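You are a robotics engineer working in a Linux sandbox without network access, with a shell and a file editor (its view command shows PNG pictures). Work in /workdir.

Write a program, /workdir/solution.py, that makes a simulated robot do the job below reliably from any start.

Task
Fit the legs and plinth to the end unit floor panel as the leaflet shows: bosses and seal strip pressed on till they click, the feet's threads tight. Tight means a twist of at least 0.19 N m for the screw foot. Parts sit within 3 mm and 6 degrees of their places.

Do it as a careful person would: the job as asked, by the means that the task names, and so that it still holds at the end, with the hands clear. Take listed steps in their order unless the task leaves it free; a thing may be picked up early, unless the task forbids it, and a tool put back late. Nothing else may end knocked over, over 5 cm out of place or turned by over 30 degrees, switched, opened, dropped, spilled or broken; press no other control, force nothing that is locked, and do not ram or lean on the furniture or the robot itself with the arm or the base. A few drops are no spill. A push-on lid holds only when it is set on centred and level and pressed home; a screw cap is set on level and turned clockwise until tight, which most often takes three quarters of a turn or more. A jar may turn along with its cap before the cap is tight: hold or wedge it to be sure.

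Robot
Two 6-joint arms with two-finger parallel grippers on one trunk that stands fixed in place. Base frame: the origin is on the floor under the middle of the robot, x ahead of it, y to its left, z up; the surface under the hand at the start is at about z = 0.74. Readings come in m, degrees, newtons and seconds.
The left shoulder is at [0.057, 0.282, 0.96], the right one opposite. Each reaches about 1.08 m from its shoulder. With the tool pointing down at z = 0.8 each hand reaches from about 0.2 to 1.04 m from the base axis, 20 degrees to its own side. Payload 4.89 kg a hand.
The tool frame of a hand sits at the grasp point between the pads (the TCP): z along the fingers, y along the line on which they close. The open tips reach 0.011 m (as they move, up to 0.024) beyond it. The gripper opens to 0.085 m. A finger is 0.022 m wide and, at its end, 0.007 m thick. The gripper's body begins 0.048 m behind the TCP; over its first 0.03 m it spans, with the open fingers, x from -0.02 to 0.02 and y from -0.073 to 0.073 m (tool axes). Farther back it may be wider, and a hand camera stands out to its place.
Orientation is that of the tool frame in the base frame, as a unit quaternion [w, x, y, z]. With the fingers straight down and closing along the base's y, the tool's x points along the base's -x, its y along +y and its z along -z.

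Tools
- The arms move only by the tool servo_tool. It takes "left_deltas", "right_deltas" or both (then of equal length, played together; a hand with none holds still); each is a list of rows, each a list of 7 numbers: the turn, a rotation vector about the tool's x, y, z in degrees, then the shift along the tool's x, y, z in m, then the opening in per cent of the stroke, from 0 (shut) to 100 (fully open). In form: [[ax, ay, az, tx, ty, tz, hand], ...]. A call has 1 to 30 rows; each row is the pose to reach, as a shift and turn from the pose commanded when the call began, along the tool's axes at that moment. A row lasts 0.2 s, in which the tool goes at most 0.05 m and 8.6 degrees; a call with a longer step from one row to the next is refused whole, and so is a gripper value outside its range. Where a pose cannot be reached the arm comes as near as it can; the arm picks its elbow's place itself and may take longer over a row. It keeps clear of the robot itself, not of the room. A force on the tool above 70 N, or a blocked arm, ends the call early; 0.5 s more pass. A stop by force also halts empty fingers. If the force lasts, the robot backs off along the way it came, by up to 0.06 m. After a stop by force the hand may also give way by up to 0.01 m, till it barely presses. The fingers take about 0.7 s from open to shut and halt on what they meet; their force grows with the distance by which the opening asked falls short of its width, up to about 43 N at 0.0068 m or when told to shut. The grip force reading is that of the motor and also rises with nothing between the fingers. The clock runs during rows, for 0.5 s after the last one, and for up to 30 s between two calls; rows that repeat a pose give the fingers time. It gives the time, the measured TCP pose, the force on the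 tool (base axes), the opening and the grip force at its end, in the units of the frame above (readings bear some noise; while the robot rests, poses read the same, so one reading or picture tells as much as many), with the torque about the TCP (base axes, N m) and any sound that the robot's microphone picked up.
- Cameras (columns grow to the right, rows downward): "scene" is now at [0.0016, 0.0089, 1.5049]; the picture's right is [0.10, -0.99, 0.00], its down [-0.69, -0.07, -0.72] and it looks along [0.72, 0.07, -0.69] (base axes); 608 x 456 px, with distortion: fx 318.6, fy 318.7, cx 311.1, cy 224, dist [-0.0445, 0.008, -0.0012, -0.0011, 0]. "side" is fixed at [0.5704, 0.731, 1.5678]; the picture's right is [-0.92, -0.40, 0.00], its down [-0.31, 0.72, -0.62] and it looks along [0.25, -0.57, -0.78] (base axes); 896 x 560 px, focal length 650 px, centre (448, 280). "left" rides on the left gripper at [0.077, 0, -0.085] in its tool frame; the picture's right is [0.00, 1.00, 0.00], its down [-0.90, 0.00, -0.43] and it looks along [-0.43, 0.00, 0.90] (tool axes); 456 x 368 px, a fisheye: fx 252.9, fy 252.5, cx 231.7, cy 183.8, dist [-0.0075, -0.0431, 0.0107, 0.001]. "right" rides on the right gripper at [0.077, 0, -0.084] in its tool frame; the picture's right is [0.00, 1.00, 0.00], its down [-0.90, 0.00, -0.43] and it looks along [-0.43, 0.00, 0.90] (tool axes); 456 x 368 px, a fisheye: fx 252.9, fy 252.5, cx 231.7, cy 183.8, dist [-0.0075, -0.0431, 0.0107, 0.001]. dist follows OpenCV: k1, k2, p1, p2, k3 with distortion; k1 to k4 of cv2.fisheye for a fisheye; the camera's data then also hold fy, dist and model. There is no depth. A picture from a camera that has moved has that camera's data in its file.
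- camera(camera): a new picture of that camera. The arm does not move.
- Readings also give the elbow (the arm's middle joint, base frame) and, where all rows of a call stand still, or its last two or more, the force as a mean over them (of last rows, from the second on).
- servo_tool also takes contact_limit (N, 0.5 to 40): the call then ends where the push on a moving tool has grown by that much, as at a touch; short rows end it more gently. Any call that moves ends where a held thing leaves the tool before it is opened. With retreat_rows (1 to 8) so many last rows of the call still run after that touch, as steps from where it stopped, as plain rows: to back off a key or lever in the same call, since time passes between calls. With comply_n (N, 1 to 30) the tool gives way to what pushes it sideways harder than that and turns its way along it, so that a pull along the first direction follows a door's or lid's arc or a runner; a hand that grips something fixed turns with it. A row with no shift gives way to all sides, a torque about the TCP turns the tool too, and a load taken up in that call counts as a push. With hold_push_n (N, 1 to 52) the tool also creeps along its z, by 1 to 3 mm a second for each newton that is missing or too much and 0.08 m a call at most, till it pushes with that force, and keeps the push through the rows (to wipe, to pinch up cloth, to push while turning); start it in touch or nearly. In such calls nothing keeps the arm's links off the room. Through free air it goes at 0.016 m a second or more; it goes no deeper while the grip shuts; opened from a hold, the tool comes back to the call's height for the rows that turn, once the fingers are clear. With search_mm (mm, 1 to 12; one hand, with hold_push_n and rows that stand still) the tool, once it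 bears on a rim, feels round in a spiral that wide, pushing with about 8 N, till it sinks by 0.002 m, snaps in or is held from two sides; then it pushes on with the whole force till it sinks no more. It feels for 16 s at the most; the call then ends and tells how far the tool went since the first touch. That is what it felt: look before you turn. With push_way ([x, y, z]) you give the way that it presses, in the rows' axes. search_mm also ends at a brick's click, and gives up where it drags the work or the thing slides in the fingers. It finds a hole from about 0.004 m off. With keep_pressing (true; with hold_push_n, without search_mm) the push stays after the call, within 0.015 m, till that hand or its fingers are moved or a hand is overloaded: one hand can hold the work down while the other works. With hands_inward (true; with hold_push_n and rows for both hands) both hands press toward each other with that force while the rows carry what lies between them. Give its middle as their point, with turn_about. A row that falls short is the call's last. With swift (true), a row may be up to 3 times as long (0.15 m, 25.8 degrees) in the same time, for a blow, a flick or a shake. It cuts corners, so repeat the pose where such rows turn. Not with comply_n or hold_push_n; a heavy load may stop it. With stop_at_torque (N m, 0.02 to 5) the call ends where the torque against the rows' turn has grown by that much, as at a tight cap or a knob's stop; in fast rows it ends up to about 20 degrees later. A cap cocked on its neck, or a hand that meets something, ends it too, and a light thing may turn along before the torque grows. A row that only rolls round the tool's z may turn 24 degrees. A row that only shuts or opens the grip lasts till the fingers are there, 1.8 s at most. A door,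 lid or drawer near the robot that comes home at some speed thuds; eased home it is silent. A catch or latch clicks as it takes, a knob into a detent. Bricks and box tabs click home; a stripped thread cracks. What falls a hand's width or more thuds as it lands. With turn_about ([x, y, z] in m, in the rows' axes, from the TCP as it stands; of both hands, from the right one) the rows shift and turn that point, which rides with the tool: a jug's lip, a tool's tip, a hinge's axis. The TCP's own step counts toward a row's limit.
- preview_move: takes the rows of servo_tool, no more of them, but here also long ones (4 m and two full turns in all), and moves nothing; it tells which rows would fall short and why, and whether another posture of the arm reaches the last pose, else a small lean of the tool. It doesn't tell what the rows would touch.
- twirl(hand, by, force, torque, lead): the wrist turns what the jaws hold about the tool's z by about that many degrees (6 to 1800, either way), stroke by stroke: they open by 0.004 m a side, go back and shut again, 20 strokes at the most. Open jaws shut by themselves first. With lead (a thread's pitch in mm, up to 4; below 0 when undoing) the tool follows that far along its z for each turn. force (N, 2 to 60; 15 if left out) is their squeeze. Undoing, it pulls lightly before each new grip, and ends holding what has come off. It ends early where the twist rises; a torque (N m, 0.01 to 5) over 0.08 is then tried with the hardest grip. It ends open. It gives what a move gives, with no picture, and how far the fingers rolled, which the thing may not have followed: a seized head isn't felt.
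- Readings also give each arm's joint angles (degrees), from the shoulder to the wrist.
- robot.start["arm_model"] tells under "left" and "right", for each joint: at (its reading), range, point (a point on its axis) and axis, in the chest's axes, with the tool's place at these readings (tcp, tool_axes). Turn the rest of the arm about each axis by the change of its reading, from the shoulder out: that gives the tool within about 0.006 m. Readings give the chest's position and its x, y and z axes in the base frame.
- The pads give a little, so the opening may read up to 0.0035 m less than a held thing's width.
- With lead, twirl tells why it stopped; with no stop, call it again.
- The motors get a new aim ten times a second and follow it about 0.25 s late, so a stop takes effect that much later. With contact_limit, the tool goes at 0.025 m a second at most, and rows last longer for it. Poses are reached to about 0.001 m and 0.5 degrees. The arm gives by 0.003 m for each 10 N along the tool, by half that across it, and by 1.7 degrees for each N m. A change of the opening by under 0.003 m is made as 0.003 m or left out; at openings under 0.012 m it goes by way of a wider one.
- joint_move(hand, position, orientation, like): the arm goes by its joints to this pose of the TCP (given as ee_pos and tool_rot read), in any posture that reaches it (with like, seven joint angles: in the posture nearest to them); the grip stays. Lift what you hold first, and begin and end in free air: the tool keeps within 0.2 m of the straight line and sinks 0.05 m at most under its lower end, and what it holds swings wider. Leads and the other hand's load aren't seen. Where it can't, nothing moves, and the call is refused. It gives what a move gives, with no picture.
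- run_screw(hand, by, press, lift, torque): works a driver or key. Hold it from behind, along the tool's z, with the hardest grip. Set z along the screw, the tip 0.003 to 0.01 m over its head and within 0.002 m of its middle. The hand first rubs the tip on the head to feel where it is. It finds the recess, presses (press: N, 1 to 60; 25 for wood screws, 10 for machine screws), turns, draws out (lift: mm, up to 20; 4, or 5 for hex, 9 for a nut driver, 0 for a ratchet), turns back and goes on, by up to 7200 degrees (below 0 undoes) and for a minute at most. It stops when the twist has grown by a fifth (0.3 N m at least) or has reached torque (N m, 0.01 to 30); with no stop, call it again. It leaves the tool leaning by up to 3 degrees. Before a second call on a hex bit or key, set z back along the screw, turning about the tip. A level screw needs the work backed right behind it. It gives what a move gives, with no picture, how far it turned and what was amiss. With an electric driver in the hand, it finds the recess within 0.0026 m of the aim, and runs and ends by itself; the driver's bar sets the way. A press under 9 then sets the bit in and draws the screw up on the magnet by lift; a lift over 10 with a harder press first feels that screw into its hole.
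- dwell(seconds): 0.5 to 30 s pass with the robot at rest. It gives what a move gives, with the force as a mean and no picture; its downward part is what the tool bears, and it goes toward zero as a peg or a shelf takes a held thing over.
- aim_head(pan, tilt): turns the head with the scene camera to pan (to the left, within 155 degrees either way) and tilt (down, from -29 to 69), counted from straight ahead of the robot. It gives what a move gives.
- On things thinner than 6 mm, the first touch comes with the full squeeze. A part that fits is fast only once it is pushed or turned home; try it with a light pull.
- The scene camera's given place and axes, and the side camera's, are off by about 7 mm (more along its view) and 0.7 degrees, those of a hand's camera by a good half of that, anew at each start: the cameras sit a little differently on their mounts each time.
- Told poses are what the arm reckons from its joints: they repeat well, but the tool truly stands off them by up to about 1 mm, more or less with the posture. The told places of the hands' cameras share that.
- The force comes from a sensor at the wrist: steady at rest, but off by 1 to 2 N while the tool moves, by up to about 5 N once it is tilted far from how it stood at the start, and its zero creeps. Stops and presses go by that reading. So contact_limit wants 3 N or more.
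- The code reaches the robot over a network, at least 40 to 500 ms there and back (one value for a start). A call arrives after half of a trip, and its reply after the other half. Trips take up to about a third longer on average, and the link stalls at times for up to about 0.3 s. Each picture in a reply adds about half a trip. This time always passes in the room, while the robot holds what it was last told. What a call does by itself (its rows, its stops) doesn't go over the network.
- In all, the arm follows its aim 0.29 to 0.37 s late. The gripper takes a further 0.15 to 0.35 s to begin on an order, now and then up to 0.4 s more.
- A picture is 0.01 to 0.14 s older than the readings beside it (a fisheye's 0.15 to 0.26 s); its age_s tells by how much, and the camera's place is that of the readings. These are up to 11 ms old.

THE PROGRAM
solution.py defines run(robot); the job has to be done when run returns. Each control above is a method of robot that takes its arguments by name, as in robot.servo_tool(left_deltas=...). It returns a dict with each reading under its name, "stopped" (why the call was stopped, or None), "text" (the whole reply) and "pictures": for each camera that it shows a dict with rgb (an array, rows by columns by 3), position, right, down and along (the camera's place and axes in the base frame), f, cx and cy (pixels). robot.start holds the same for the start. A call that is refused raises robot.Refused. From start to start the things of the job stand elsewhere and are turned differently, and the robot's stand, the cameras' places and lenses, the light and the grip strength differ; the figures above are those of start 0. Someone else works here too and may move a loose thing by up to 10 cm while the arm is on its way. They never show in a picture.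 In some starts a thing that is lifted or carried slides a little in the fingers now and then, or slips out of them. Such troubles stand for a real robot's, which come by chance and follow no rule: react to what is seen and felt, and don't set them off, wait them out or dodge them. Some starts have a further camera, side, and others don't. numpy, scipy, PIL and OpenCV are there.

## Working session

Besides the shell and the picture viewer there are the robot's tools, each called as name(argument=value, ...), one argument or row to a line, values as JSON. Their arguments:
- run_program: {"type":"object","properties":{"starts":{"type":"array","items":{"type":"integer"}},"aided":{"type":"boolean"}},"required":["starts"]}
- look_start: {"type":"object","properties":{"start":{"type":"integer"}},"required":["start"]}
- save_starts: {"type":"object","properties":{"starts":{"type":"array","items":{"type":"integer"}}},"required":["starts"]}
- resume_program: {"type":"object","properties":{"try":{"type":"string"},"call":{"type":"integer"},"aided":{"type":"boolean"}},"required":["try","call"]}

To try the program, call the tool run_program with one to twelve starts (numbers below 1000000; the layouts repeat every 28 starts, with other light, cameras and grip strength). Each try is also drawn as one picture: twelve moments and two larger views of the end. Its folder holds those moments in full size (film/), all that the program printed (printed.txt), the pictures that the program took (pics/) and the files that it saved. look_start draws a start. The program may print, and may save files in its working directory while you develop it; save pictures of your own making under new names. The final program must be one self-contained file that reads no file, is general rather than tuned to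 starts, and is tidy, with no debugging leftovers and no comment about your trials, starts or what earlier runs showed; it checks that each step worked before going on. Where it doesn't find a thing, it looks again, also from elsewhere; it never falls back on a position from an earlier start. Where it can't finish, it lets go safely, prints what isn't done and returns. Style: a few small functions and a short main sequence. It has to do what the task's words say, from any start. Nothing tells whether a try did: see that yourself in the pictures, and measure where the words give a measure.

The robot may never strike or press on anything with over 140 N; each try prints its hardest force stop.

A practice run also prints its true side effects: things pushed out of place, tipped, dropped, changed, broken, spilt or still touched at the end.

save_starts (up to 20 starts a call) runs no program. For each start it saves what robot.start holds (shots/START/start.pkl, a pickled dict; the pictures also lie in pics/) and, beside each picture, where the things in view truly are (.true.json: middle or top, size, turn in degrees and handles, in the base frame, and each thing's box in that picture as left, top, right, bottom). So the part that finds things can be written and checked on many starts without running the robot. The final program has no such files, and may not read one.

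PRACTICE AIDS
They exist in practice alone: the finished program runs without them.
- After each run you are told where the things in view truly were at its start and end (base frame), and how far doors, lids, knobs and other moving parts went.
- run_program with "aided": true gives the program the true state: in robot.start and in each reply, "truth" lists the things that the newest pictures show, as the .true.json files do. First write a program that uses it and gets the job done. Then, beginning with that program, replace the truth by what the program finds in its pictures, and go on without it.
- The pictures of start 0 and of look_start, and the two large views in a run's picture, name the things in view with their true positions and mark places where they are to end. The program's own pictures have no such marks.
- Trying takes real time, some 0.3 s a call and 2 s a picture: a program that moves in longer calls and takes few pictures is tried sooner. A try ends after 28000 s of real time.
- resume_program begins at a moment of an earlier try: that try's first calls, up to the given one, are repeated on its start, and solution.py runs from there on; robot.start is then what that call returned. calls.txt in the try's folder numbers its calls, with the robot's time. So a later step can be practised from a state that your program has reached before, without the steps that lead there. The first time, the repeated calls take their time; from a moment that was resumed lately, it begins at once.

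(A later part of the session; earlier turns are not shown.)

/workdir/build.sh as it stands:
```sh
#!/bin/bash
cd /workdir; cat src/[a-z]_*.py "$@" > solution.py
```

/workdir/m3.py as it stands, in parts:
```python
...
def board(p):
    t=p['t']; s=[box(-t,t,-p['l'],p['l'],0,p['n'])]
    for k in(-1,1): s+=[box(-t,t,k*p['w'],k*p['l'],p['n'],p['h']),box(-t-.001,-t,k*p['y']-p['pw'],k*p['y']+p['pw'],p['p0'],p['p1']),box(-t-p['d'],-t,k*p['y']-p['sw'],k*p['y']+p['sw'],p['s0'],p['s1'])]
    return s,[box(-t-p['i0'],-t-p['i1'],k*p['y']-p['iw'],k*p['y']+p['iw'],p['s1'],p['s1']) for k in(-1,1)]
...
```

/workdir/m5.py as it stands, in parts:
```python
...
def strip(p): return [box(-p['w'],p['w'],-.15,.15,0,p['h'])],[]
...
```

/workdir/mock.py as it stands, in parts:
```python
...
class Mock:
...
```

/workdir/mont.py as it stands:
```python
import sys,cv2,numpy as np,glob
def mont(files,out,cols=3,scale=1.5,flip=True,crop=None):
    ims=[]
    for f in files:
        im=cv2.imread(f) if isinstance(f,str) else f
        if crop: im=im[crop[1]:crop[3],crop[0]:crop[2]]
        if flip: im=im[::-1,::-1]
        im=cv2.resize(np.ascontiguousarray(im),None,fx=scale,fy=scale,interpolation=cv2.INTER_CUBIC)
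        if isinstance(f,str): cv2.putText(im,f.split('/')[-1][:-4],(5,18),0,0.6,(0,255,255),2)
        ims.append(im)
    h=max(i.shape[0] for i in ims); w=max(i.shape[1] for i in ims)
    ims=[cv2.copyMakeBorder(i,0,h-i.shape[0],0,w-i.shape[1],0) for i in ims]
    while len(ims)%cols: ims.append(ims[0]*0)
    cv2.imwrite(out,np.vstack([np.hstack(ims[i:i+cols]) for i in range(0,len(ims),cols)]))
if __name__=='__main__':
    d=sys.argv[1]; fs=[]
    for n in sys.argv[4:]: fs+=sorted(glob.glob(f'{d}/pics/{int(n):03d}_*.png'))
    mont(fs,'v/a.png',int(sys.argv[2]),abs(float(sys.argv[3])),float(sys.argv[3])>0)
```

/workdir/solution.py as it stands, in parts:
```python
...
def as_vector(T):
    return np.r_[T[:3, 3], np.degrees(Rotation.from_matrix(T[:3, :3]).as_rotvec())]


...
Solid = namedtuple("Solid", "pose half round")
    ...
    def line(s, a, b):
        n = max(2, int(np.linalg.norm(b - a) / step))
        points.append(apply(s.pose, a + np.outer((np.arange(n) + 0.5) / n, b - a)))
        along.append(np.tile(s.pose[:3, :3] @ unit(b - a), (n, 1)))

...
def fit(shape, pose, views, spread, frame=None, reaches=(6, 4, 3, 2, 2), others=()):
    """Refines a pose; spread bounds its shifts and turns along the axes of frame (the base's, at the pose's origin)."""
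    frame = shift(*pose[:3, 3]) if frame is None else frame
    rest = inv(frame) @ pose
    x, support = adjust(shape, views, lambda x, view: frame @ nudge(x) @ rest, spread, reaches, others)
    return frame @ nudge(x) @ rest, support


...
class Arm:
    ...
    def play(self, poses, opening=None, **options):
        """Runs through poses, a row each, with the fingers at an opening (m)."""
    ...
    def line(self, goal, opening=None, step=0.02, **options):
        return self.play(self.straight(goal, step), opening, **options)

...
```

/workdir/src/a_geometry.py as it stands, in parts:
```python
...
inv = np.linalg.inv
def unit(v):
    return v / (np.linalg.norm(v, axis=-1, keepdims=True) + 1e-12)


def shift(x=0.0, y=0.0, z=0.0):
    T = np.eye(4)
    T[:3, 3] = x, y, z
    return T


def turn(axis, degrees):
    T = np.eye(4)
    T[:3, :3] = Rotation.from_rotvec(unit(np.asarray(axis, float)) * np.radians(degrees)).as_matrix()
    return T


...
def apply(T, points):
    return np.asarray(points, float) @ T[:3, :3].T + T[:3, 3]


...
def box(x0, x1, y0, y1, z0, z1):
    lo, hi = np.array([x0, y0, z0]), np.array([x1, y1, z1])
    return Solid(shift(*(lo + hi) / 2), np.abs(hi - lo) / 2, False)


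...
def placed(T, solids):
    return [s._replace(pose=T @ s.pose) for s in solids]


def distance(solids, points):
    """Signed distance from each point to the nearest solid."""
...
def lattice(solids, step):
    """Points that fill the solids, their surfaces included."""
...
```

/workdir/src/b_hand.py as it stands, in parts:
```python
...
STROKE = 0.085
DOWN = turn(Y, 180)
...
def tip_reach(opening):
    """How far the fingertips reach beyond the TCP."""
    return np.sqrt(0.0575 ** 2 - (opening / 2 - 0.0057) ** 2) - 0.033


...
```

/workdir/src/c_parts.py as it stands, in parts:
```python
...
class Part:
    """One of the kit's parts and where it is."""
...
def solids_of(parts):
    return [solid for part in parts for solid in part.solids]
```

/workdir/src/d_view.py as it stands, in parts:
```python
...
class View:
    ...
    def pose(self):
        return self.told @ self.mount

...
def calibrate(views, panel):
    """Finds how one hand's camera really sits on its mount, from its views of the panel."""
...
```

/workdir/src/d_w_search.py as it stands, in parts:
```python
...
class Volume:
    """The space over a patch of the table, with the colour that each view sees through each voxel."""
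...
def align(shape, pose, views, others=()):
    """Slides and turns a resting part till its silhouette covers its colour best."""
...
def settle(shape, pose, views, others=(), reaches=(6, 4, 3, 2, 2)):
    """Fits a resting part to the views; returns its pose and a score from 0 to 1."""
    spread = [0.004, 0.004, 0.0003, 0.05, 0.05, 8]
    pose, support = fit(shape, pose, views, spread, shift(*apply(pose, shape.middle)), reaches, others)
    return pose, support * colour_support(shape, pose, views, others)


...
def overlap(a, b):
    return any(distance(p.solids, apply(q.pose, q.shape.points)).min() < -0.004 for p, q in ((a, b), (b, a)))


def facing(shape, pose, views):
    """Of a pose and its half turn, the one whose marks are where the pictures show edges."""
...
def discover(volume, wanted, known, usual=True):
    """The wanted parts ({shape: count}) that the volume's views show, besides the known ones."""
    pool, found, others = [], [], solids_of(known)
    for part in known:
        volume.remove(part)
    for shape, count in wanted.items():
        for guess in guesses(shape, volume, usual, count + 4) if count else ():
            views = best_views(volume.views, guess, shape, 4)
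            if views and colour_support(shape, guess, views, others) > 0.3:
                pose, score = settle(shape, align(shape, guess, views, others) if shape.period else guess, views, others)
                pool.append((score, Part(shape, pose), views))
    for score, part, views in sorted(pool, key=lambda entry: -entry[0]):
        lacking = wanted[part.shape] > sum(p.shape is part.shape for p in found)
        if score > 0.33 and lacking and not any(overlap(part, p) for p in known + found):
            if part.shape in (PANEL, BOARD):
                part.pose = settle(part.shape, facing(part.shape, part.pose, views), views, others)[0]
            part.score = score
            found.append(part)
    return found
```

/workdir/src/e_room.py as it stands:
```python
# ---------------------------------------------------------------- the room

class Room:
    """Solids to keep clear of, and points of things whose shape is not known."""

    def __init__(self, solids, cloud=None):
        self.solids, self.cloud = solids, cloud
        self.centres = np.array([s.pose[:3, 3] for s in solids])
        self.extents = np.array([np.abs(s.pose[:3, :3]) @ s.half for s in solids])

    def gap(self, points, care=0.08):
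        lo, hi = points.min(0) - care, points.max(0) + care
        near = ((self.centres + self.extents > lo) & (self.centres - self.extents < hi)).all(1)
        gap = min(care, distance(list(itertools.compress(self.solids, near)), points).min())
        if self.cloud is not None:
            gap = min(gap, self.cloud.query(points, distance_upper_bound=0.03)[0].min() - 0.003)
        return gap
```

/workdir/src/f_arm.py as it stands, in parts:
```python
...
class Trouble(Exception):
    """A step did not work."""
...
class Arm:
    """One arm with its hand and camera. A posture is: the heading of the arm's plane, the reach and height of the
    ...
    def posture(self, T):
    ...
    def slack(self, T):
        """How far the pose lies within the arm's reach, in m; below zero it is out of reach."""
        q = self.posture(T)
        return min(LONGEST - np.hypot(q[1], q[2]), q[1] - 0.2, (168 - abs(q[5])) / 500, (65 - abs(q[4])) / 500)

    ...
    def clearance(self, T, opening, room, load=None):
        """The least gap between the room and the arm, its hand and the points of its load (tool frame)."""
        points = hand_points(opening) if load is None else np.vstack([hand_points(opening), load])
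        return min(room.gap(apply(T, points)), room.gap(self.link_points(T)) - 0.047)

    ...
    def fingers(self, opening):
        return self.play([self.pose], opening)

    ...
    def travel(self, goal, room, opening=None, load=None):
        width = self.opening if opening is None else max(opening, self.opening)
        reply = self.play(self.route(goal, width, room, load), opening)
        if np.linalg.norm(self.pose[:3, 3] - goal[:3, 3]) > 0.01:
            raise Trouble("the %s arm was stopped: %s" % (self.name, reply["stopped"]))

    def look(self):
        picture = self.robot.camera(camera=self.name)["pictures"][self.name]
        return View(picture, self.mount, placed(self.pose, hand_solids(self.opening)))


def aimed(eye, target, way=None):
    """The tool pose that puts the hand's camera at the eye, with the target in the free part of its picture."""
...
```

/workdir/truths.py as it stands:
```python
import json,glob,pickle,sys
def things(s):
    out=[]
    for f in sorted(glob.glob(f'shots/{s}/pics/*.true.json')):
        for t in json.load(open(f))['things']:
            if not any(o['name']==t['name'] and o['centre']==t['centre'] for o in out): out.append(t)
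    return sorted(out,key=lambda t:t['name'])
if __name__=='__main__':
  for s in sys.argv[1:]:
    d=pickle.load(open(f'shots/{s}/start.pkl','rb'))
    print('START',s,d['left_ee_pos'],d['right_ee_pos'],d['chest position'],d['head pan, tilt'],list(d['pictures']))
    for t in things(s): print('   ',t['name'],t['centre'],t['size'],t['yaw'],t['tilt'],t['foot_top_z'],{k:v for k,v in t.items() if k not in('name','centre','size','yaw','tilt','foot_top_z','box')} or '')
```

```bash
cd /workdir && export OMP_NUM_THREADS=1 && python3 - <<'E'
p='src/d_w_search.py'; s=open(p).read()
s=s.replace("part.pose = settle(part.shape, facing(part.shape, part.pose, views), views, others)[0]",
"pose = align(part.shape, facing(part.shape, part.pose, views), views, others)\n                part.pose, score = settle(part.shape, pose, views, others)")
open(p,'w').write(s)
p='src/e_room.py'; s=open(p).read()
s=s.replace('''        gap = min(care, distance(list(itertools.compress(self.solids, near)), points).min())
        if self.cloud is not None:
            gap = min(gap, self.cloud.query(points, distance_upper_bound=0.03)[0].min() - 0.003)
        return gap
''','''        over_table = 5 * (points[:, 2].min() - TABLE)
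        return min(care, over_table, distance(list(itertools.compress(self.solids, near)), points).min())
''').replace('''"""Solids to keep clear of, and points of things whose shape is not known."""

    def __init__(self, solids, cloud=None):
        self.solids, self.cloud = solids, cloud''','''"""Solids to keep clear of. Height over the table counts fivefold, as it is known well."""

    def __init__(self, solids):
        self.solids = solids''')
open(p,'w').write(s)
E
cat > src/g_cell.py <<'E'
# ---------------------------------------------------------------- the workplace

def furniture(board):
    """What stands fixed around the board's stand: a higher bench on the left, and the leaflets behind."""
    at = shift(*board[:2, 3], TABLE)
    leaflet = placed(shift(0.053) @ turn(Y, 30), [box(0, 0.05, 0.05, 0.49, 0, 0.31)])
    return placed(at, leaflet + [box(0.04, 0.4, -0.3, 0.05, 0, 0.27), box(-0.46, 0.5, 0.52, 1.2, -0.1, 0.14),
                                 box(-0.14, 0.5, 0.59, 1.2, 0.14, 0.19), box(0.17, 0.5, 0.52, 1.2, 0.14, 0.35)])


class Cell:
    """The arms, and what is known of the things on the table."""

    def __init__(self, robot):
        self.readings = dict(robot.start)
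        self.arms = [Arm(robot, name, self.readings) for name in ("left", "right")]
        self.parts, self.clutter = [], None
        self.furniture = [box(0.52, 1.5, -1, 1, 0.6, 0.895), box(1.1, 1.5, -1, 1, 0.6, 1.02)]

    def all(self, shape):
        return [part for part in self.parts if part.shape is shape]

    @property
    def panel(self):
        return self.all(PANEL)[0]

    def others(self, *ignored):
        return solids_of(part for part in self.parts if part not in ignored)

    def room(self, *ignored):
        return Room(self.furniture + self.others(*ignored))

    def rest(self, arm):
        goal = shift(0.45, arm.side * 0.42, 1.05) @ DOWN
        if np.linalg.norm(arm.pose[:3, 3] - goal[:3, 3]) > 0.02:
            arm.travel(goal, self.room())

    def make_way(self, arm):
        self.rest(self.arms[self.arms[0] is arm])

    def look_from(self, arm, eye, target, way=None):
        goal = aimed(np.array(eye), (*target, TABLE + 0.02), way)
        for _ in range(30):
            if arm.slack(goal) < 0.003:
                goal = shift(*0.01 * unit(arm.shoulder - goal[:3, 3])[:2]) @ goal
        self.make_way(arm)
        arm.travel(goal, self.room(), STROKE)
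        return arm.look()


def survey(cell):
    """Looks the table over with both hands, calibrates their cameras on the panel and finds the parts."""
    views = {arm: [cell.look_from(arm, (0.64, 0.15 * arm.side, 1.14), (0.78, 0.15 * arm.side), 0)]
             for arm in cell.arms[::-1]}
    found = discover(Volume(sum(views.values(), []), (0.6, -0.3), (1.0, 0.4)), {PANEL: 1}, [])
    if not found:
        raise Trouble("the floor panel was not found")
    panel = found[0]
    y = panel.pose[1, 3]
    for arm in cell.arms:
        s = arm.side
        for eye, target, way in (((0.58, y + 0.29 * s, 1.1), (0.72, y + 0.27 * s), 0),
                                 ((0.8, y + 0.27 * s, 1.08), (0.88, y + 0.2 * s), -30),
                                 ((0.94, y + 0.17 * s, 1.06), (0.93, y + 0.16 * s), -130),
                                 ((0.72, y + 0.2 * s, 1.02), (0.78, y + 0.03 * s), -75),
                                 ((0.68, y - 0.03 * s, 1.02), (0.8, y + 0.1 * s), 45)):
            views[arm].append(cell.look_from(arm, eye, target, way * s))
        arm.mount, panel.pose, _ = calibrate(views[arm], panel.pose)
        for view in views[arm]:
            view.mount = arm.mount
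    views = sum(views.values(), [])
    panel.pose = settle(PANEL, panel.pose, views)[0]
    cell.parts = [panel]
    volume = Volume(views, (0.595, y - 0.5), (1.03, y + 0.44))
    for group in ([BOARD], [TUBE, FOOT, BOSS, RING], [STRIP, GRILLE]):
        cell.parts += discover(volume, {shape: KIT[shape] for shape in group}, cell.parts)
    cell.furniture = furniture(cell.all(BOARD)[0].pose)


E
cat > ex4.py <<'E'
def run(robot):
    import pickle,os
    cell=Cell(robot)
    survey(cell)
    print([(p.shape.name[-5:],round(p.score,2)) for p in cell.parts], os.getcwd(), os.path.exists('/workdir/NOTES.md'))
E
./build.sh ex4.py && cat > t_m.py <<'E'
from off import *
from mock import Mock
for n in (2,7,15):
  r=Mock(n); cell=Cell(r); y=[t for t in r.start['truth'] if 'panel' in t['name']][0]['centre'][1]
  for arm in cell.arms:
    s=arm.side
    for eye,t,way in (((0.8, y + 0.27 * s, 1.08), (0.88, y + 0.2 * s), -30),((0.94, y + 0.17 * s, 1.06), (0.93, y + 0.16 * s), -130),((0.72, y + 0.2 * s, 1.02), (0.78, y + 0.03 * s), -75)):
        g=aimed(np.array(eye),(*t,.76),way*s); t0=r.d['time_s']; cell.look_from(arm,eye,t,way*s)
        print(n,arm.name,round(arm.slack(g),3),arm.posture(arm.pose).round(2),arm.pose[:3,3].round(3),round(arm.clearance(arm.pose,.085,cell.room()),3),round(r.d['time_s']-t0,1))
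E
python3 t_m.py
```

```text
2 left 0.029 [-6.83  0.73  0.28 -0.77 -3.13 24.76] [0.864 0.175 0.996] 0.033 6.2
2 left -0.005 [-17.01   0.78   0.22   5.71  13.69 113.82] [0.896 0.084 0.958] 0.033 4.0
2 left 0.103 [-13.61   0.61   0.21  10.65 -13.73  59.31] [0.75  0.056 0.962] 0.033 3.0
2 right 0.049 [ -0.13   0.71   0.28  -1.15   3.02 -31.73] [ 0.864 -0.275  0.996] 0.033 7.0
2 right 0.033 [  10.66    0.75    0.22    7.21  -12.97 -120.31] [ 0.906 -0.18   0.958] 0.033 4.0
2 right 0.1 [  5.5    0.58   0.22   8.59  15.09 -67.56] [ 0.75  -0.156  0.962] 0.033 3.0
7 left 0.059 [ 8.54  0.7   0.28 -1.58 -2.82 40.15] [0.864 0.393 0.996] 0.033 4.2
7 left 0.064 [ -2.54   0.71   0.22   8.98  11.83 128.53] [0.906 0.298 0.958] 0.033 4.0
7 left 0.097 [  4.7    0.55   0.22   5.73 -16.37  78.08] [0.75  0.274 0.962] 0.033 3.0
7 right -0.009 [ 14.43   0.75   0.28  -0.35   3.21 -17.15] [ 0.846 -0.065  0.996] 0.033 7.2
7 right -0.062 [  23.65    0.77    0.23    4.07  -14.26 -107.  ] [0.844 0.005 0.958] 0.033 4.0
7 right 0.106 [ 22.31   0.67   0.21  12.6   11.98 -50.57] [0.75  0.062 0.962] 0.033 3.0
15 left 0.036 [-4.91  0.72  0.28 -0.88 -3.11 26.68] [0.864 0.203 0.996] 0.033 4.2
15 left 0.006 [-15.32   0.77   0.22   6.12  13.51 115.55] [0.906 0.108 0.958] 0.033 4.0
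15 left 0.102 [-11.41   0.6    0.21  10.11 -14.13  61.54] [0.75  0.084 0.962] 0.033 3.0
15 right 0.045 [  1.84   0.71   0.28  -1.04   3.06 -29.76] [ 0.864 -0.247  0.996] 0.033 6.8
15 right 0.023 [  12.49    0.76    0.22    6.79  -13.2  -118.44] [ 0.906 -0.152  0.958] 0.033 4.0
15 right 0.101 [  7.82   0.59   0.22   9.2   14.73 -65.19] [ 0.75  -0.128  0.962] 0.033 3.0
```

```bash
cd /workdir && export OMP_NUM_THREADS=1 && cat > src/h_plan.py <<'E'
# ---------------------------------------------------------------- choosing grips

# pose: the tool in the part's frame; width: of the part there; spare: how much wider the fingers come in
Grip = namedtuple("Grip", "pose width spare cost")
Move = namedtuple("Move", "cost arm part grip start goal")


def pinches(width, low, top, leans, spare=0.018, at=np.eye(4), cost=0.0):
    """Grips across y that reach down to the height low; what the pads cover below top is centred on the z axis."""
    tip = tip_reach(width)
    for lean in leans:
        tool = DOWN @ turn(Y, lean)
        pad = apply(tool, lattice([box(-0.011, 0.011, 0, 0, tip - 0.037, tip)], 0.002))
        rise = low - pad[:, 2].min()
        pose = at @ shift(-pad[pad[:, 2] + rise < top, 0].mean(), 0, rise) @ tool
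        yield Grip(pose, width, spare, cost + (lean / 30) ** 2 + 0.3 * (lean > 0))


def grips(shape):
    leans = (0, -10, 10, -20, 20, -30, 30, -40, -50, -60)
    if shape is BOSS:
        return [*pinches(0.0414, 0.008, 0.0315, leans[:-1])]
    if shape is TUBE:
        return [*pinches(0.0326, 0.1, 0.13, leans)]
    if shape is FOOT:
        return [*pinches(0.0554, 0.026, 0.0415, leans)]
    if shape is RING:
        return [grip for way in (0, 15, -15, 30, -30, 45, -45) for half in (0, 180)
                for grip in pinches(0.0412, 0.0015, 0.0135, leans, 0.014, turn(Z, way + half), abs(way) / 100)]
    if shape is GRILLE:
        return [*pinches(0.022, 0.02, 0.04, leans, at=turn(Z, 90))]
    if shape is STRIP:
        return [grip for y in (0, 0.03, -0.03, 0.06, -0.06)
                for grip in pinches(0.021, 0.0015, 0.012, leans[:-2], at=shift(y=y) @ turn(Z, 90), cost=abs(y) * 15)]
    return [Grip(shift(0, 0, 0.112) @ turn(Z, half) @ DOWN @ turn(Y, lean) @ shift(z=-0.005), 0.0905, -0.03, abs(lean) / 30)
            for half, sign in ((0, 1), (180, -1)) for lean in sign * np.array([20, 30, 40, 50])]


def alike(shape, pose):
    """The poses that look and fit the same."""
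    return [pose @ turn(Z, way) for way in range(0, 360, shape.period or 15)]


# How far a part is lifted off its place, and how far it goes down into its seat.
LIFT = {BOSS: 0.03, TUBE: 0.04, FOOT: 0.035, RING: 0.03, BOARD: 0.035, GRILLE: 0.03, STRIP: 0.03}
ENTRY = {BOSS: 0.011, TUBE: 0.028, FOOT: 0.032, RING: 0.022, BOARD: 0.024, GRILLE: 0.05, STRIP: 0.01}
BACK_OFF = 0.055


def stance(arm, grip, poses, rise, room, limit):
    """The cheapest of the poses at which the arm can take or leave a part with this grip: (cost, pose)."""
    ranked = []
    for pose in poses:
        tool = pose @ grip.pose
        stops = [tool, shift(z=rise) @ tool, tool @ shift(z=-BACK_OFF)]
        slack = min(arm.slack(T) for T in stops)
        if slack > 0.002:
            q = arm.posture(tool)
            ranked.append((0.5 * (q[5] / 180) ** 2 + (q[4] / 90) ** 2 + 30 * max(0, 0.02 - slack), pose, stops))
    best = limit, None
    for cost, pose, stops in sorted(ranked, key=lambda entry: entry[0]):
        gap = 1.0
        for T in stops:
            if gap > 0.002 and cost + 200 * max(0, 0.012 - gap) < best[0]:
                gap = min(gap, arm.clearance(T, min(grip.width + grip.spare, STROKE), room))
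        cost += 200 * max(0, 0.012 - gap)
        if gap > 0.002 and cost < best[0]:
            best = cost, pose
    return best


def best_move(cell, parts, goals, arms=None, limit=20.0):
    """The cheapest way to bring one of the parts to one of the goals with a single grip, or None."""
    shape, best = parts[0].shape, None
    goals = [pose for goal in goals for pose in alike(shape, goal)]
    for grip, arm in itertools.product(sorted(grips(shape), key=lambda g: g.cost), arms or cell.arms):
        for part in parts:
            room = cell.room(part)
            first, start = stance(arm, grip, alike(shape, part.pose), LIFT[shape], room, limit - grip.cost)
            if start is not None:
                last, goal = stance(arm, grip, goals, ENTRY[shape] + 0.015, room, limit - grip.cost - first)
                if goal is not None:
                    limit = grip.cost + first + last
                    best = Move(limit, arm, part, grip, start, goal)
    return best


def seats(shape):
    """Where the parts of a kind belong, in the panel's frame."""
    heights = {BOSS: 0, TUBE: 0.003, RING: 0.0315, FOOT: 0.1005}
    if shape in heights:
        return [shift(x, y, heights[shape]) for x, y in LEGS[:KIT[shape]]]
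    return [shift(0.0915, 0, {BOARD: 0, GRILLE: 0.09, STRIP: 0.13}[shape])]


E
cat > t_plan.py <<'E'
from off import *
from mock import Mock
import time
NAMES={'end unit floor panel':PANEL,'leg boss':BOSS,'leg tube':TUBE,'screw foot':FOOT,'plinth peg ring':RING,'notched plinth board':BOARD,'plinth vent grille':GRILLE}
def truecell(n,rng=None):
    r=Mock(n); cell=Cell(r); rng=rng or np.random.default_rng(n)
    for t in r.start['truth']:
        sh=NAMES[t['name']]; R=turn(Z,t['yaw']+90)@turn(Y,t['tilt']); c=(sh.points.min(0)+sh.points.max(0))/2
        cell.parts.append(Part(sh,shift(*t['centre'])@R@shift(*-c)))
    cell.parts.append(Part(STRIP,shift(cell.panel.pose[0,3]-0.155,cell.panel.pose[1,3],TABLE)))
    B=cell.all(BOARD)[0].pose; cell.furniture=furniture(B)
    cell.parts.append(Part(FOOT,shift(0.906,B[1,3]-0.247,TABLE)))
    if any(overlap(cell.parts[-1],p) for p in cell.parts[:-1]): cell.parts[-1].pose=shift(0.965,B[1,3]-0.13,TABLE)
    return cell
def lean(m): return round(np.degrees(np.arctan2(m.grip.pose[:3,2]@unit(np.cross(m.grip.pose[:3,1],-Z)),-m.grip.pose[2,2])))
if __name__=='__main__':
  for n in map(int,sys.argv[1:]):
    cell=truecell(n); out=[]; t0=time.time()
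    for sh in (BOSS,TUBE,RING,BOARD,GRILLE,STRIP,FOOT):
        o=[]
        S=[cell.panel.pose@s for s in seats(sh)]
        for s in sorted(S,key=lambda s:-np.linalg.norm(s[:2,3]-cell.arms[sh in(RING,FOOT)].shoulder[:2])):
            loose=[p for p in cell.all(sh) if not p.fitted]
            m=best_move(cell,loose,[shift(z=0.08)@s if sh is RING else s])
            p=m.part if m else loose[0]; p.pose=s; p.fitted=True
            o.append(f'{m.arm.name[0]}{lean(m)}:{m.cost:.1f}' if m else 'XXX')
        out.append(sh.name.split()[-1]+' '+' '.join(o))
    print(n,' | '.join(out),round(time.time()-t0),flush=True)
E
python3 t_plan.py $(seq 0 13) > /tmp/a.txt & python3 t_plan.py $(seq 14 27) > /tmp/b.txt; wait; cat /tmp/a.txt /tmp/b.txt
```

```text
0 boss l0:0.1 l0:0.1 l0:0.1 l0:0.4 | tube l-10:0.1 l0:0.0 l-10:0.2 l0:0.1 | ring l-10:0.2 r0:0.2 | board XXX | grille l-10:0.9 | strip XXX | foot l0:0.0 l-10:0.1 r-10:0.1 r-10:0.1 11
1 boss l-10:0.2 l0:0.1 l-10:0.2 l-40:2.2 | tube r0:0.0 l0:0.0 l0:0.0 l0:0.1 | ring r-20:0.5 r0:0.6 | board XXX | grille XXX | strip l-20:1.2 | foot r-20:0.4 r0:0.0 r0:0.0 r0:0.0 11
2 boss l-20:0.6 l0:0.1 l0:0.1 l0:0.1 | tube r0:0.0 r0:0.1 l0:0.1 l0:0.1 | ring r-10:0.5 r0:0.6 | board XXX | grille XXX | strip r-20:1.4 | foot r-10:0.1 r0:0.0 r0:0.0 r0:0.0 11
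3 boss l0:0.1 l0:0.1 l0:0.1 l0:0.1 | tube r-10:0.1 l0:0.0 l0:0.0 l0:0.1 | ring l0:0.6 r0:0.6 | board XXX | grille l10:2.8 | strip l-10:0.9 | foot l-20:0.4 r-10:0.1 r0:0.0 r0:0.0 11
4 boss l0:0.1 l0:0.1 l0:0.1 l0:0.3 | tube l0:0.0 l0:0.0 l0:0.1 l0:0.1 | ring l0:0.4 l0:0.5 | board XXX | grille XXX | strip l-10:0.8 | foot l-10:0.5 r-20:0.4 r-10:0.1 r-10:0.1 11
5 boss l-10:0.2 l0:0.1 l0:0.1 l-10:0.2 | tube r-10:0.1 l0:0.0 l0:0.0 l0:0.1 | ring l0:0.6 r0:0.4 | board XXX | grille XXX | strip r-20:1.4 | foot r-20:0.4 r0:0.0 r0:0.0 r0:0.0 11
6 boss l0:0.1 l0:0.1 l0:0.1 l0:0.1 | tube l-10:0.1 l0:0.0 l0:0.0 l0:0.1 | ring l0:0.4 r0:0.1 | board XXX | grille XXX | strip l-10:1.2 | foot l-10:0.1 r-10:0.1 r0:0.0 r0:0.0 11
7 boss l0:0.1 l0:0.1 l0:0.1 l0:0.1 | tube l-10:0.1 l0:0.0 l0:0.1 l0:0.1 | ring l-10:0.9 r0:0.4 | board XXX | grille l-20:1.0 | strip XXX | foot l0:0.0 l-10:0.1 l-10:0.1 r0:0.0 11
8 boss l0:0.1 l0:0.1 l0:0.1 l-10:0.2 | tube l0:0.0 l0:0.0 l0:0.1 l-20:0.4 | ring l0:0.1 l0:0.1 | board XXX | grille XXX | strip l-10:1.0 | foot l0:0.0 l-10:0.1 r-10:0.1 r-10:0.1 10
9 boss l0:0.2 l0:0.1 l0:0.1 l0:0.1 | tube l-10:0.1 l0:0.0 l-20:1.5 l0:0.1 | ring l0:0.2 r0:0.2 | board XXX | grille XXX | strip r-20:1.9 | foot l-10:0.1 r-10:0.2 r0:0.0 r0:0.0 11
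10 boss l0:0.1 l0:0.1 l0:0.1 l0:0.1 | tube l-10:0.1 l0:0.0 l0:0.0 l0:0.1 | ring l0:0.2 r-10:0.5 | board XXX | grille l-30:3.4 | strip l-20:1.6 | foot l-10:0.1 l-10:0.1 r-10:0.1 r0:0.0 10
11 boss l-10:0.2 l0:0.1 l0:0.1 l-50:5.0 | tube l-10:0.1 l0:0.0 l0:0.0 l0:0.0 | ring l0:0.1 r0:0.1 | board XXX | grille XXX | strip l-20:1.9 | foot l-20:0.8 r-10:0.1 r0:0.0 r0:0.0 11
12 boss l0:0.1 l0:0.1 l0:0.1 l0:0.1 | tube l0:0.0 l0:0.0 l0:0.0 l0:0.1 | ring l0:0.4 l0:0.4 | board XXX | grille XXX | strip l-10:1.0 | foot l0:0.0 l-10:0.1 r-10:0.2 r0:0.0 10
13 boss l0:0.1 l0:0.1 l0:0.1 l-10:0.5 | tube l0:0.0 l0:0.0 l0:0.1 l0:0.1 | ring l0:0.2 r-10:0.3 | board XXX | grille XXX | strip l-10:1.0 | foot l0:0.0 r-20:0.4 r-10:0.1 r-10:0.1 11
14 boss l-20:0.6 l0:0.1 l0:0.1 l-10:0.4 | tube r0:0.0 r0:0.0 l0:0.0 l0:0.1 | ring r-10:0.3 r0:1.8 | board XXX | grille XXX | strip r-20:1.4 | foot r-10:0.1 r0:0.0 r0:0.0 r0:0.0 11
15 boss l-10:0.5 l0:0.1 l-10:0.5 l-40:3.4 | tube r0:0.0 l0:0.0 l0:0.0 l0:0.0 | ring r-20:0.7 r0:0.4 | board XXX | grille XXX | strip r-20:1.4 | foot r-20:0.4 r0:0.0 r0:0.0 r0:0.0 11
16 boss l-10:0.2 l0:0.1 l0:0.1 l-50:3.3 | tube l-10:0.1 l0:0.1 l0:0.1 l-20:0.5 | ring l-10:1.1 r0:0.1 | board XXX | grille XXX | strip l-20:1.3 | foot l0:0.0 r-10:0.1 r0:0.1 r0:0.0 11
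17 boss l-10:0.2 l0:0.1 l0:0.1 l-10:0.2 | tube r-10:0.1 l0:0.0 l0:0.1 l0:0.1 | ring r20:1.2 r0:0.6 | board XXX | grille XXX | strip l-20:1.6 | foot r-20:0.4 r0:0.0 r0:0.0 r0:0.0 11
18 boss l-10:0.2 l0:0.1 l-40:3.5 l-50:3.3 | tube l-10:0.1 l0:0.0 l0:0.0 l0:0.1 | ring l0:0.3 r0:0.2 | board XXX | grille XXX | strip l-20:1.5 | foot l-10:0.1 r-10:0.1 r0:0.0 r0:0.0 11
19 boss l0:0.1 l0:0.1 l0:0.1 l0:0.1 | tube l0:0.0 l0:0.0 l-10:0.2 l0:0.0 | ring l0:0.6 r-10:0.5 | board XXX | grille l-20:2.3 | strip l-10:0.8 | foot l-10:0.1 l-20:0.4 r-10:0.1 r-10:0.1 11
20 boss l-10:0.2 l0:0.1 l0:0.1 l-10:0.2 | tube r-10:0.1 l0:0.0 l0:0.1 l0:0.1 | ring l-20:0.6 r0:0.2 | board XXX | grille XXX | strip l-20:1.7 | foot r-20:0.4 r-10:0.1 r0:0.0 r0:0.0 11
21 boss l0:0.1 l0:0.1 l-40:2.7 l-50:3.4 | tube r-10:0.1 l0:0.0 l0:0.0 l0:0.0 | ring l0:0.2 r-10:0.7 | board XXX | grille XXX | strip l-20:1.3 | foot l-20:0.4 r-20:0.4 r-10:0.1 r0:0.0 11
22 boss l-10:0.5 l0:0.1 l0:0.1 l0:0.1 | tube r-10:0.2 l0:0.1 l0:0.0 l0:0.1 | ring l0:0.4 r0:0.5 | board XXX | grille XXX | strip XXX | foot l-20:0.6 r-20:0.4 r-10:0.4 r0:0.0 11
23 boss l-10:0.2 l0:0.1 l0:0.1 l0:0.1 | tube r-10:0.1 l0:0.0 l0:0.0 l0:0.1 | ring l0:0.6 r0:0.3 | board XXX | grille XXX | strip l-20:1.2 | foot l-10:0.1 r-10:0.1 r0:0.0 r0:0.0 11
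24 boss l-10:0.2 l0:0.1 l0:0.1 l-30:1.3 | tube r0:0.0 l0:0.0 l0:0.1 l0:0.1 | ring l0:0.1 r0:0.1 | board XXX | grille XXX | strip l-20:2.1 | foot r-20:0.6 r-10:0.1 r0:0.0 r0:0.0 11
25 boss l-10:0.2 l0:0.1 l0:0.1 l-40:2.1 | tube l-10:0.1 l0:0.0 l0:0.0 l0:0.1 | ring l0:0.1 r-10:0.6 | board XXX | grille XXX | strip l-20:1.2 | foot l-10:0.1 r-10:0.1 r-10:0.1 r0:0.0 10
26 boss l-10:0.2 l0:0.1 l0:0.1 l-20:0.7 | tube l-10:0.1 l0:0.0 l0:0.1 l-10:0.1 | ring l0:0.5 r0:0.1 | board XXX | grille l-30:1.8 | strip l-20:1.4 | foot r-20:0.6 r-10:0.1 r0:0.0 r0:0.0 11
27 boss l0:0.2 l0:0.1 l0:0.1 l0:0.1 | tube l-10:0.1 l0:0.0 l0:0.0 l0:0.1 | ring l0:0.5 r0:0.4 | board XXX | grille XXX | strip l-20:1.2 | foot l-20:0.8 r-10:0.1 r0:0.0 r0:0.0 10
```

```bash
cd /workdir && export OMP_NUM_THREADS=1 && python3 - <<'E'
p='src/h_plan.py'; s=open(p).read()
s=s.replace("for half, sign in ((0, 1), (180, -1))","for half, sign in ((0, -1), (180, 1))").replace("-0.03, abs(lean) / 30)","-0.03,\n                 abs(lean) / 30 + half / 100)")
s=s.replace("leans = (0, -10, 10, -20, 20, -30, 30, -40, -50, -60)","leans = (0, -10, 10, -20, 20, -30, 30, -40, 40, -50, 50, 60)")
s=s.replace("leans[:-2]","leans[:-3]")
s=s.replace('''    return [pose @ turn(Z, way) for way in range(0, 360, shape.period or 15)]
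''','''    return [pose @ turn(Z, way) for way in range(0, 360, shape.period or 15)]


def takes(part):
    """(cost, pose): how a part may be taken. The light grille and strip tip over a little to suit the fingers."""
    about = shift(z=0.03 if part.shape is GRILLE else 0.006)
    tips = (0, 8, -8, 15, -15) if part.shape is GRILLE else (0,)
    return [(abs(tip) / 5, pose @ about @ turn(Y, tip) @ inv(about)) for pose in alike(part.shape, part.pose) for tip in tips]
''')
s=s.replace("    for pose in poses:\n        tool","    for cost, pose in poses:\n        tool").replace("ranked.append((0.5 *","ranked.append((cost + 0.5 *")
s=s.replace("goals = [pose for goal in goals","goals = [(0, pose) for goal in goals").replace("stance(arm, grip, alike(shape, part.pose),","stance(arm, grip, takes(part),")
open(p,'w').write(s)
E
python3 t_plan.py $(seq 0 13) > /tmp/a.txt & python3 t_plan.py $(seq 14 27) > /tmp/b.txt; wait; cat /tmp/a.txt /tmp/b.txt | awk -F'|' '{split($1,a," "); print a[1],$4,$5,$6}'
```

```text
0  board XXX   grille l-10:0.9   strip XXX 
1  board r-30:1.0   grille l-20:4.8   strip l-20:1.2 
2  board r-20:0.7   grille XXX   strip r-20:1.4 
3  board r40:4.5   grille l-10:2.5   strip l-10:0.9 
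4  board l-30:2.4   grille l-30:5.0   strip l-10:0.8 
5  board r-30:1.0   grille l-30:6.2   strip r-20:1.4 
6  board r-30:1.1   grille l-30:4.8   strip l-10:1.2 
7  board l30:5.3   grille l-20:1.0   strip XXX 
8  board l-30:2.8   grille XXX   strip l-10:1.0 
9  board r-30:1.8   grille XXX   strip r-20:1.9 
10  board XXX   grille l-30:3.4   strip l-20:1.6 
11  board r-30:2.4   grille XXX   strip l-20:1.9 
12  board XXX   grille XXX   strip l-10:1.0 
13  board r40:4.4   grille l40:3.1   strip l-10:1.0 
14  board r-20:0.7   grille XXX   strip r-20:1.4 
15  board r-20:0.7   grille XXX   strip r-20:1.4 
16  board r-30:3.0   grille l-20:2.9   strip l-20:1.3 
17  board r-20:1.1   grille l-30:4.6   strip l-20:1.6 
18  board r-30:1.8   grille l40:3.1   strip l-20:1.5 
19  board l-30:2.2   grille l-20:2.3   strip l-10:0.8 
20  board r-20:1.1   grille XXX   strip l-20:1.7 
21  board r40:4.9   grille XXX   strip l-20:1.3 
22  board XXX   grille XXX   strip XXX 
23  board r-30:1.6   grille XXX   strip l-20:1.2 
24  board r-20:1.1   grille XXX   strip l-20:2.1 
25  board r30:6.0   grille l-30:5.1   strip l-20:1.2 
26  board r-30:2.4   grille l-30:1.8   strip l-20:1.4 
27  board r-30:2.3   grille XXX   strip l-20:1.2 
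```

```bash
cd /workdir && export OMP_NUM_THREADS=1 && cat > src/i_skills.py <<'E'
# ---------------------------------------------------------------- taking, carrying and letting go

class Hold:
    """A part in a hand."""

    def __init__(self, arm, part, grip, pose):
        self.arm, self.part, self.grip = arm, part, grip
        self.offset = inv(arm.pose) @ pose

    @property
    def pose(self):
        return self.arm.pose @ self.offset

    def tool_for(self, pose):
        return pose @ inv(self.offset)

    def down(self):
        """Straight down, in the tool's axes."""
        return list(map(float, -self.arm.pose[2, :3]))


def pick(cell, move):
    arm, part, grip = move.arm, move.part, move.grip
    tool = move.start @ grip.pose
    cell.make_way(arm)
    arm.travel(tool @ shift(z=-BACK_OFF), cell.room(), grip.width + grip.spare)
    pose, score = settle(part.shape, part.pose, [arm.look()], cell.others(part))
    log("pick", part.shape.name, arm.name, "score", score, "moved", 1000 * (pose - part.pose)[:3, 3], "at", pose[:3, 3])
    tool = pose @ inv(part.pose) @ tool
    part.pose = pose
    arm.line(tool @ shift(z=-0.8 * BACK_OFF))
    arm.line(tool, contact_limit=8)
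    arm.fingers(STROKE if grip.spare < 0 else 0)
    hold = Hold(arm, part, grip, tool @ inv(grip.pose))
    log("  width", arm.opening, "off", 1000 * as_vector(inv(tool) @ arm.pose)[:3], arm.force)
    arm.line(shift(z=LIFT[part.shape]) @ arm.pose, step=0.01)
    log("  lifted", arm.opening, arm.force)
    return hold


def carry(cell, hold, pose):
    load = apply(hold.offset, hold.part.shape.points)
    hold.arm.travel(hold.tool_for(pose), cell.room(hold.part), load=load)


def inspect(cell, hold):
    """Takes a picture and finds how the part really sits in the fingers."""
    view = hold.arm.look()
    tool = hold.arm.pose
    pose, score = fit(hold.part.shape, hold.pose, [view], [0.004, 0.0005, 0.004, 1, 5, 1], tool, (8, 6, 4, 3, 2, 2))
    log("  held", score, as_vector(inv(tool) @ pose @ inv(hold.pose) @ tool) * [1e3, 1e3, 1e3, 1, 1, 1])
    hold.offset = inv(tool) @ pose
    hold.part.pose = pose
    return view


def let_go(cell, hold):
    arm = hold.arm
    hold.part.pose = hold.pose
    arm.fingers(hold.grip.width + hold.grip.spare)
    arm.line(arm.pose @ shift(z=-BACK_OFF))


E
cat > dev_head.py <<'E'
import pickle, os, time, base64
np.set_printoptions(suppress=True, precision=4, linewidth=200)
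def log(*a):
    print(*[np.round(x, 4 if np.abs(x).max() < 1.2 else 2) if isinstance(x, (float, np.ndarray)) else x for x in a], flush=True)
class Dev:
    def __init__(s, robot, n=0): s.robot, s.n, s.start, s.Refused, s.last = robot, n, robot.start, robot.Refused, robot.start
    def __getattr__(s, k):
        def f(**a):
            r = getattr(s.robot, k)(**a); s.n += 1; s.last = r
            extra = [l for l in r['text'].split('\n') if not l.startswith(('time_s', 'left_', 'right_', 'chest', 'head pan')) and l.strip()]
            if k != 'camera' and (extra or r['stopped'] or set(a) - {'left_deltas', 'right_deltas'}):
                print('    #%d %.0fs %s' % (s.n, r['time_s'], k), {x: (np.round(y, 2).tolist()) for x, y in a.items() if not x.endswith('deltas') and x != 'hand'}, r['stopped'] or '', ' / '.join(extra)[:400], flush=True)
            if k == 'camera': print('    #%d pic %s' % (s.n, a['camera']))
            return r
        return f
SHAPES = {s.name: s for s in KIT}
def save(cell, label):
    dev = cell.arms[0].robot
    st = dict(n=dev.n, parts=[{**vars(p), 'shape': p.shape.name} for p in cell.parts], furniture=[tuple(s) for s in cell.furniture], clutter=cell.clutter,
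              arms=[(a.mount, a.asked) for a in cell.arms], model=dev.start['arm_model'], readings={k: v for k, v in cell.readings.items() if k not in ('pictures', 'truth')})
    pickle.dump(st, open('state_%d.pkl' % dev.n, 'wb')); print('== saved', label, 'call', dev.n, 't', cell.readings['time_s'], flush=True)
def restore(robot):
    if 'STATE' not in globals(): return Cell(Dev(robot)), False
    st = pickle.loads(base64.b64decode(STATE)); dev = Dev(robot, st['n'])
    dev.start = {**st['readings'], **robot.start, 'arm_model': st['model']}
    cell = Cell(dev); cell.furniture = [Solid(*s) for s in st['furniture']]; cell.clutter = st['clutter']
    for d in st['parts']:
        p = Part(SHAPES[d['shape']], d['pose']); vars(p).update({k: v for k, v in d.items() if k != 'shape'}); cell.parts.append(p)
    for a, (m, asked) in zip(cell.arms, st['arms']): a.mount, a.asked = m, asked
    return cell, True
E
cat > build.sh <<'E'
#!/bin/bash
# build.sh [extra.py [state.pkl]] : development build
cd /workdir; cat src/[a-z]_*.py dev_head.py $1 > solution.py
if [ -n "$2" ]; then echo "STATE = '$(base64 -w0 $2)'" >> solution.py; fi
python3 -c "import ast;ast.parse(open('solution.py').read())"
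E
cat > ex5.py <<'E'
def fit_one(cell, shape, seat, force):
    loose=[p for p in cell.all(shape) if not p.fitted]
    move=best_move(cell,loose,[cell.panel.pose@seat]); rel=inv(cell.panel.pose)@move.goal
    hold=pick(cell,move); arm=hold.arm
    carry(cell,hold,shift(z=ENTRY[shape]+0.012)@move.goal)
    view=inspect(cell,hold)
    P,s=settle(PANEL,cell.panel.pose,[view],cell.others(cell.panel))
    log('  panel',s,as_vector(inv(cell.panel.pose)@P)*[1e3,1e3,1e3,1,1,1])
    goal=P@rel
    arm.line(hold.tool_for(shift(z=ENTRY[shape]+0.003)@goal))
    def where(t): log('  ',t,(hold.pose[:3,3]-goal[:3,3])*1000,'F',arm.force,'w',arm.opening)
    where('above')
    arm.line(hold.tool_for(shift(z=-0.003)@goal),contact_limit=6); where('touch')
    if hold.pose[2,3]-goal[2,3]>ENTRY[shape]-0.004:
        arm.play([arm.pose]*3,hold_push_n=force,search_mm=3,push_way=hold.down()); where('search')
    else:
        arm.play([arm.pose]*8,hold_push_n=force,push_way=hold.down()); where('push')
    let_go(cell,hold); hold.part.pose=cell.panel.pose@seat; hold.part.fitted=True
    v=arm.look(); p,s=fit(shape,hold.part.pose,[v],[.003,.003,.003,2,2,1],others=cell.others(hold.part)); log('  after',s,as_vector(inv(hold.part.pose)@p)*[1e3,1e3,1e3,1,1,1])
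def run(robot):
    cell,resumed=restore(robot)
    if not resumed:
        survey(cell); save(cell,'survey')
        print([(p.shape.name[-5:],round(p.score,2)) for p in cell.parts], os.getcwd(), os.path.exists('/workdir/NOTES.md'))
    for shape,f in ((BOSS,30),(TUBE,15)):
        for s in sorted(seats(shape),key=lambda s:-np.linalg.norm((cell.panel.pose@s)[:2,3]-cell.arms[0].shoulder[:2])):
            fit_one(cell,shape,s,f)
        save(cell,shape.name)
E
./build.sh ex5.py
```

```text
(no output)
```

run_program(
  starts=[2],
)

```text
start 2: the program ran to its end; ended at 314 s after 142 calls; force stops 0; side effects: none; picture: runs/007_start2/film.png
truly, at the start (base frame, m): end unit floor panel middle [0.8, -0.05, 0.749], turned -90.0 degrees; leg tube middle [0.756, 0.322, 0.805], turned 170.0 degrees; leg tube middle [0.887, 0.33, 0.805], turned -22.0 degrees; leg tube middle [0.631, 0.221, 0.805], turned 46.0 degrees; leg tube middle [0.745, 0.13, 0.805], turned -175.0 degrees; plinth peg ring middle [0.655, -0.253, 0.755], turned 61.0 degrees; plinth peg ring middle [0.719, -0.435, 0.755], turned 92.0 degrees; notched plinth board middle [0.975, -0.15, 0.816], turned -90.0 degrees; plinth vent grille middle [0.969, 0.069, 0.765], turned -110.0 degrees; leg boss middle [0.854, 0.267, 0.768], turned -90.0 degrees; screw foot middle [0.965, -0.407, 0.761], turned 86.0 degrees; leg boss middle [0.854, 0.183, 0.768], turned -90.0 degrees; screw foot middle [0.814, -0.454, 0.761], turned -128.0 degrees; leg boss middle [0.936, 0.267, 0.768], turned -90.0 degrees; screw foot middle [0.906, -0.313, 0.761], turned -90.0 degrees; leg boss middle [0.936, 0.183, 0.768], turned -90.0 degrees
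truly, at the end (base frame, m): end unit floor panel middle [0.8, -0.05, 0.749], turned -90.0 degrees; leg tube middle [0.834, 0.055, 0.828], turned 80.0 degrees; leg tube middle [0.739, 0.054, 0.828], turned -127.0 degrees; leg tube middle [0.834, -0.156, 0.828], turned 16.0 degrees; leg tube middle [0.738, -0.155, 0.828], turned 171.0 degrees; plinth peg ring middle [0.655, -0.253, 0.755], turned 61.0 degrees; plinth peg ring middle [0.719, -0.435, 0.755], turned 92.0 degrees; notched plinth board middle [0.975, -0.15, 0.816], turned -90.0 degrees; plinth vent grille middle [0.969, 0.069, 0.765], turned -110.0 degrees; leg boss middle [0.739, 0.055, 0.769], turned -150.0 degrees; screw foot middle [0.965, -0.407, 0.761], turned 86.0 degrees; leg boss middle [0.834, 0.055, 0.769], turned -105.0 degrees; screw foot middle [0.814, -0.454, 0.761], turned -128.0 degrees; leg boss middle [0.738, -0.155, 0.769], turned -120.0 degrees; screw foot middle [0.906, -0.313, 0.761], turned -90.0 degrees; leg boss middle [0.833, -0.155, 0.769], turned -120.0 degrees
servo_tool {'hold_push_n': 15, 'push_way': [0.01, -0.0, 1.0]}  left joints allow a turn about the tool's z of: [170.0, -170.0]
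   push [ 0.98 -0.23  1.2 ] F [-1.   0.6 14.5] w 0.0329
    #126 282s servo_tool {}  left joints allow a turn about the tool's z of: [170.0, -170.0]
    #127 284s servo_tool {}  left joints allow a turn about the tool's z of: [170.0, -170.0]
    #128 pic left
  after 0.8238 [-0.31  0.83  1.72  0.15  0.73 -0.  ]
    #129 289s servo_tool {}  left joints allow a turn about the tool's z of: [260.0, -80.0]
    #130 pic left
pick leg tube left score 0.7731 moved [-0.2752 -1.0171 -0.0001] at [0.8867 0.3294 0.74  ]
    #131 291s servo_tool {}  left joints allow a turn about the tool's z of: [260.0, -80.0]
    #132 294s servo_tool {'contact_limit': 8}  left joints allow a turn about the tool's z of: [260.0, -80.0]
    #133 296s servo_tool {}  left joints allow a turn about the tool's z of: [260.0, -80.0]
  width 0.0329 off [-0.452  -0.4059  0.7266] [ 0.  -0.2  0.5]
    #134 298s servo_tool {}  left joints allow a turn about the tool's z of: [260.0, -80.0]
  lifted 0.0329 [ 0.4 -0.2 -0.8]
    #135 303s servo_tool {}  left joints allow a turn about the tool's z of: [170.0, -170.0]
    #136 pic left
  held 0.8187 [-0.9109  0.0467  0.9512  0.1255  0.2966  0.0009]
  panel 0.6092 [-0.1008  0.3992  0.1232 -0.0075  0.0012 -0.1543]
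    #137 305s servo_tool {}  left joints allow a turn about the tool's z of: [170.0, -170.0]
   above [-1.02  0.58 30.68] F [ 0.1 -0.1 -0.1] w 0.0329
    #138 308s servo_tool {'contact_limit': 6} stopped in row 3 (left hand): the force on the tool changed by as much as was asked; the commanded pose now lies on the row's line, as far along as the tool got left joints allow a turn about the tool's z of: [170.0, -170.0] / stopped in row 3 (left hand): the force on the tool changed by as much as was asked; the commanded pose now lies on the row's line, as far along as the tool got
   touch [ 0.56 -0.45  1.78] F [0.3 0.2 1. ] w 0.0329
    #139 310s servo_tool {'hold_push_n': 15, 'push_way': [0.01, -0.0, 1.0]}  left joints allow a turn about the tool's z of: [170.0, -170.0]
   push [ 1.48 -0.57  1.59] F [-0.9  1.2 15.4] w 0.0329
    #140 312s servo_tool {}  left joints allow a turn about the tool's z of: [170.0, -170.0]
    #141 314s servo_tool {}  left joints allow a turn about the tool's z of: [170.0, -170.0]
    #142 pic left
  after 0.8297 [-0.928   0.278   0.9233  0.1872  0.9453 -0.0001]
== saved leg tube call 142 t 313.8
```

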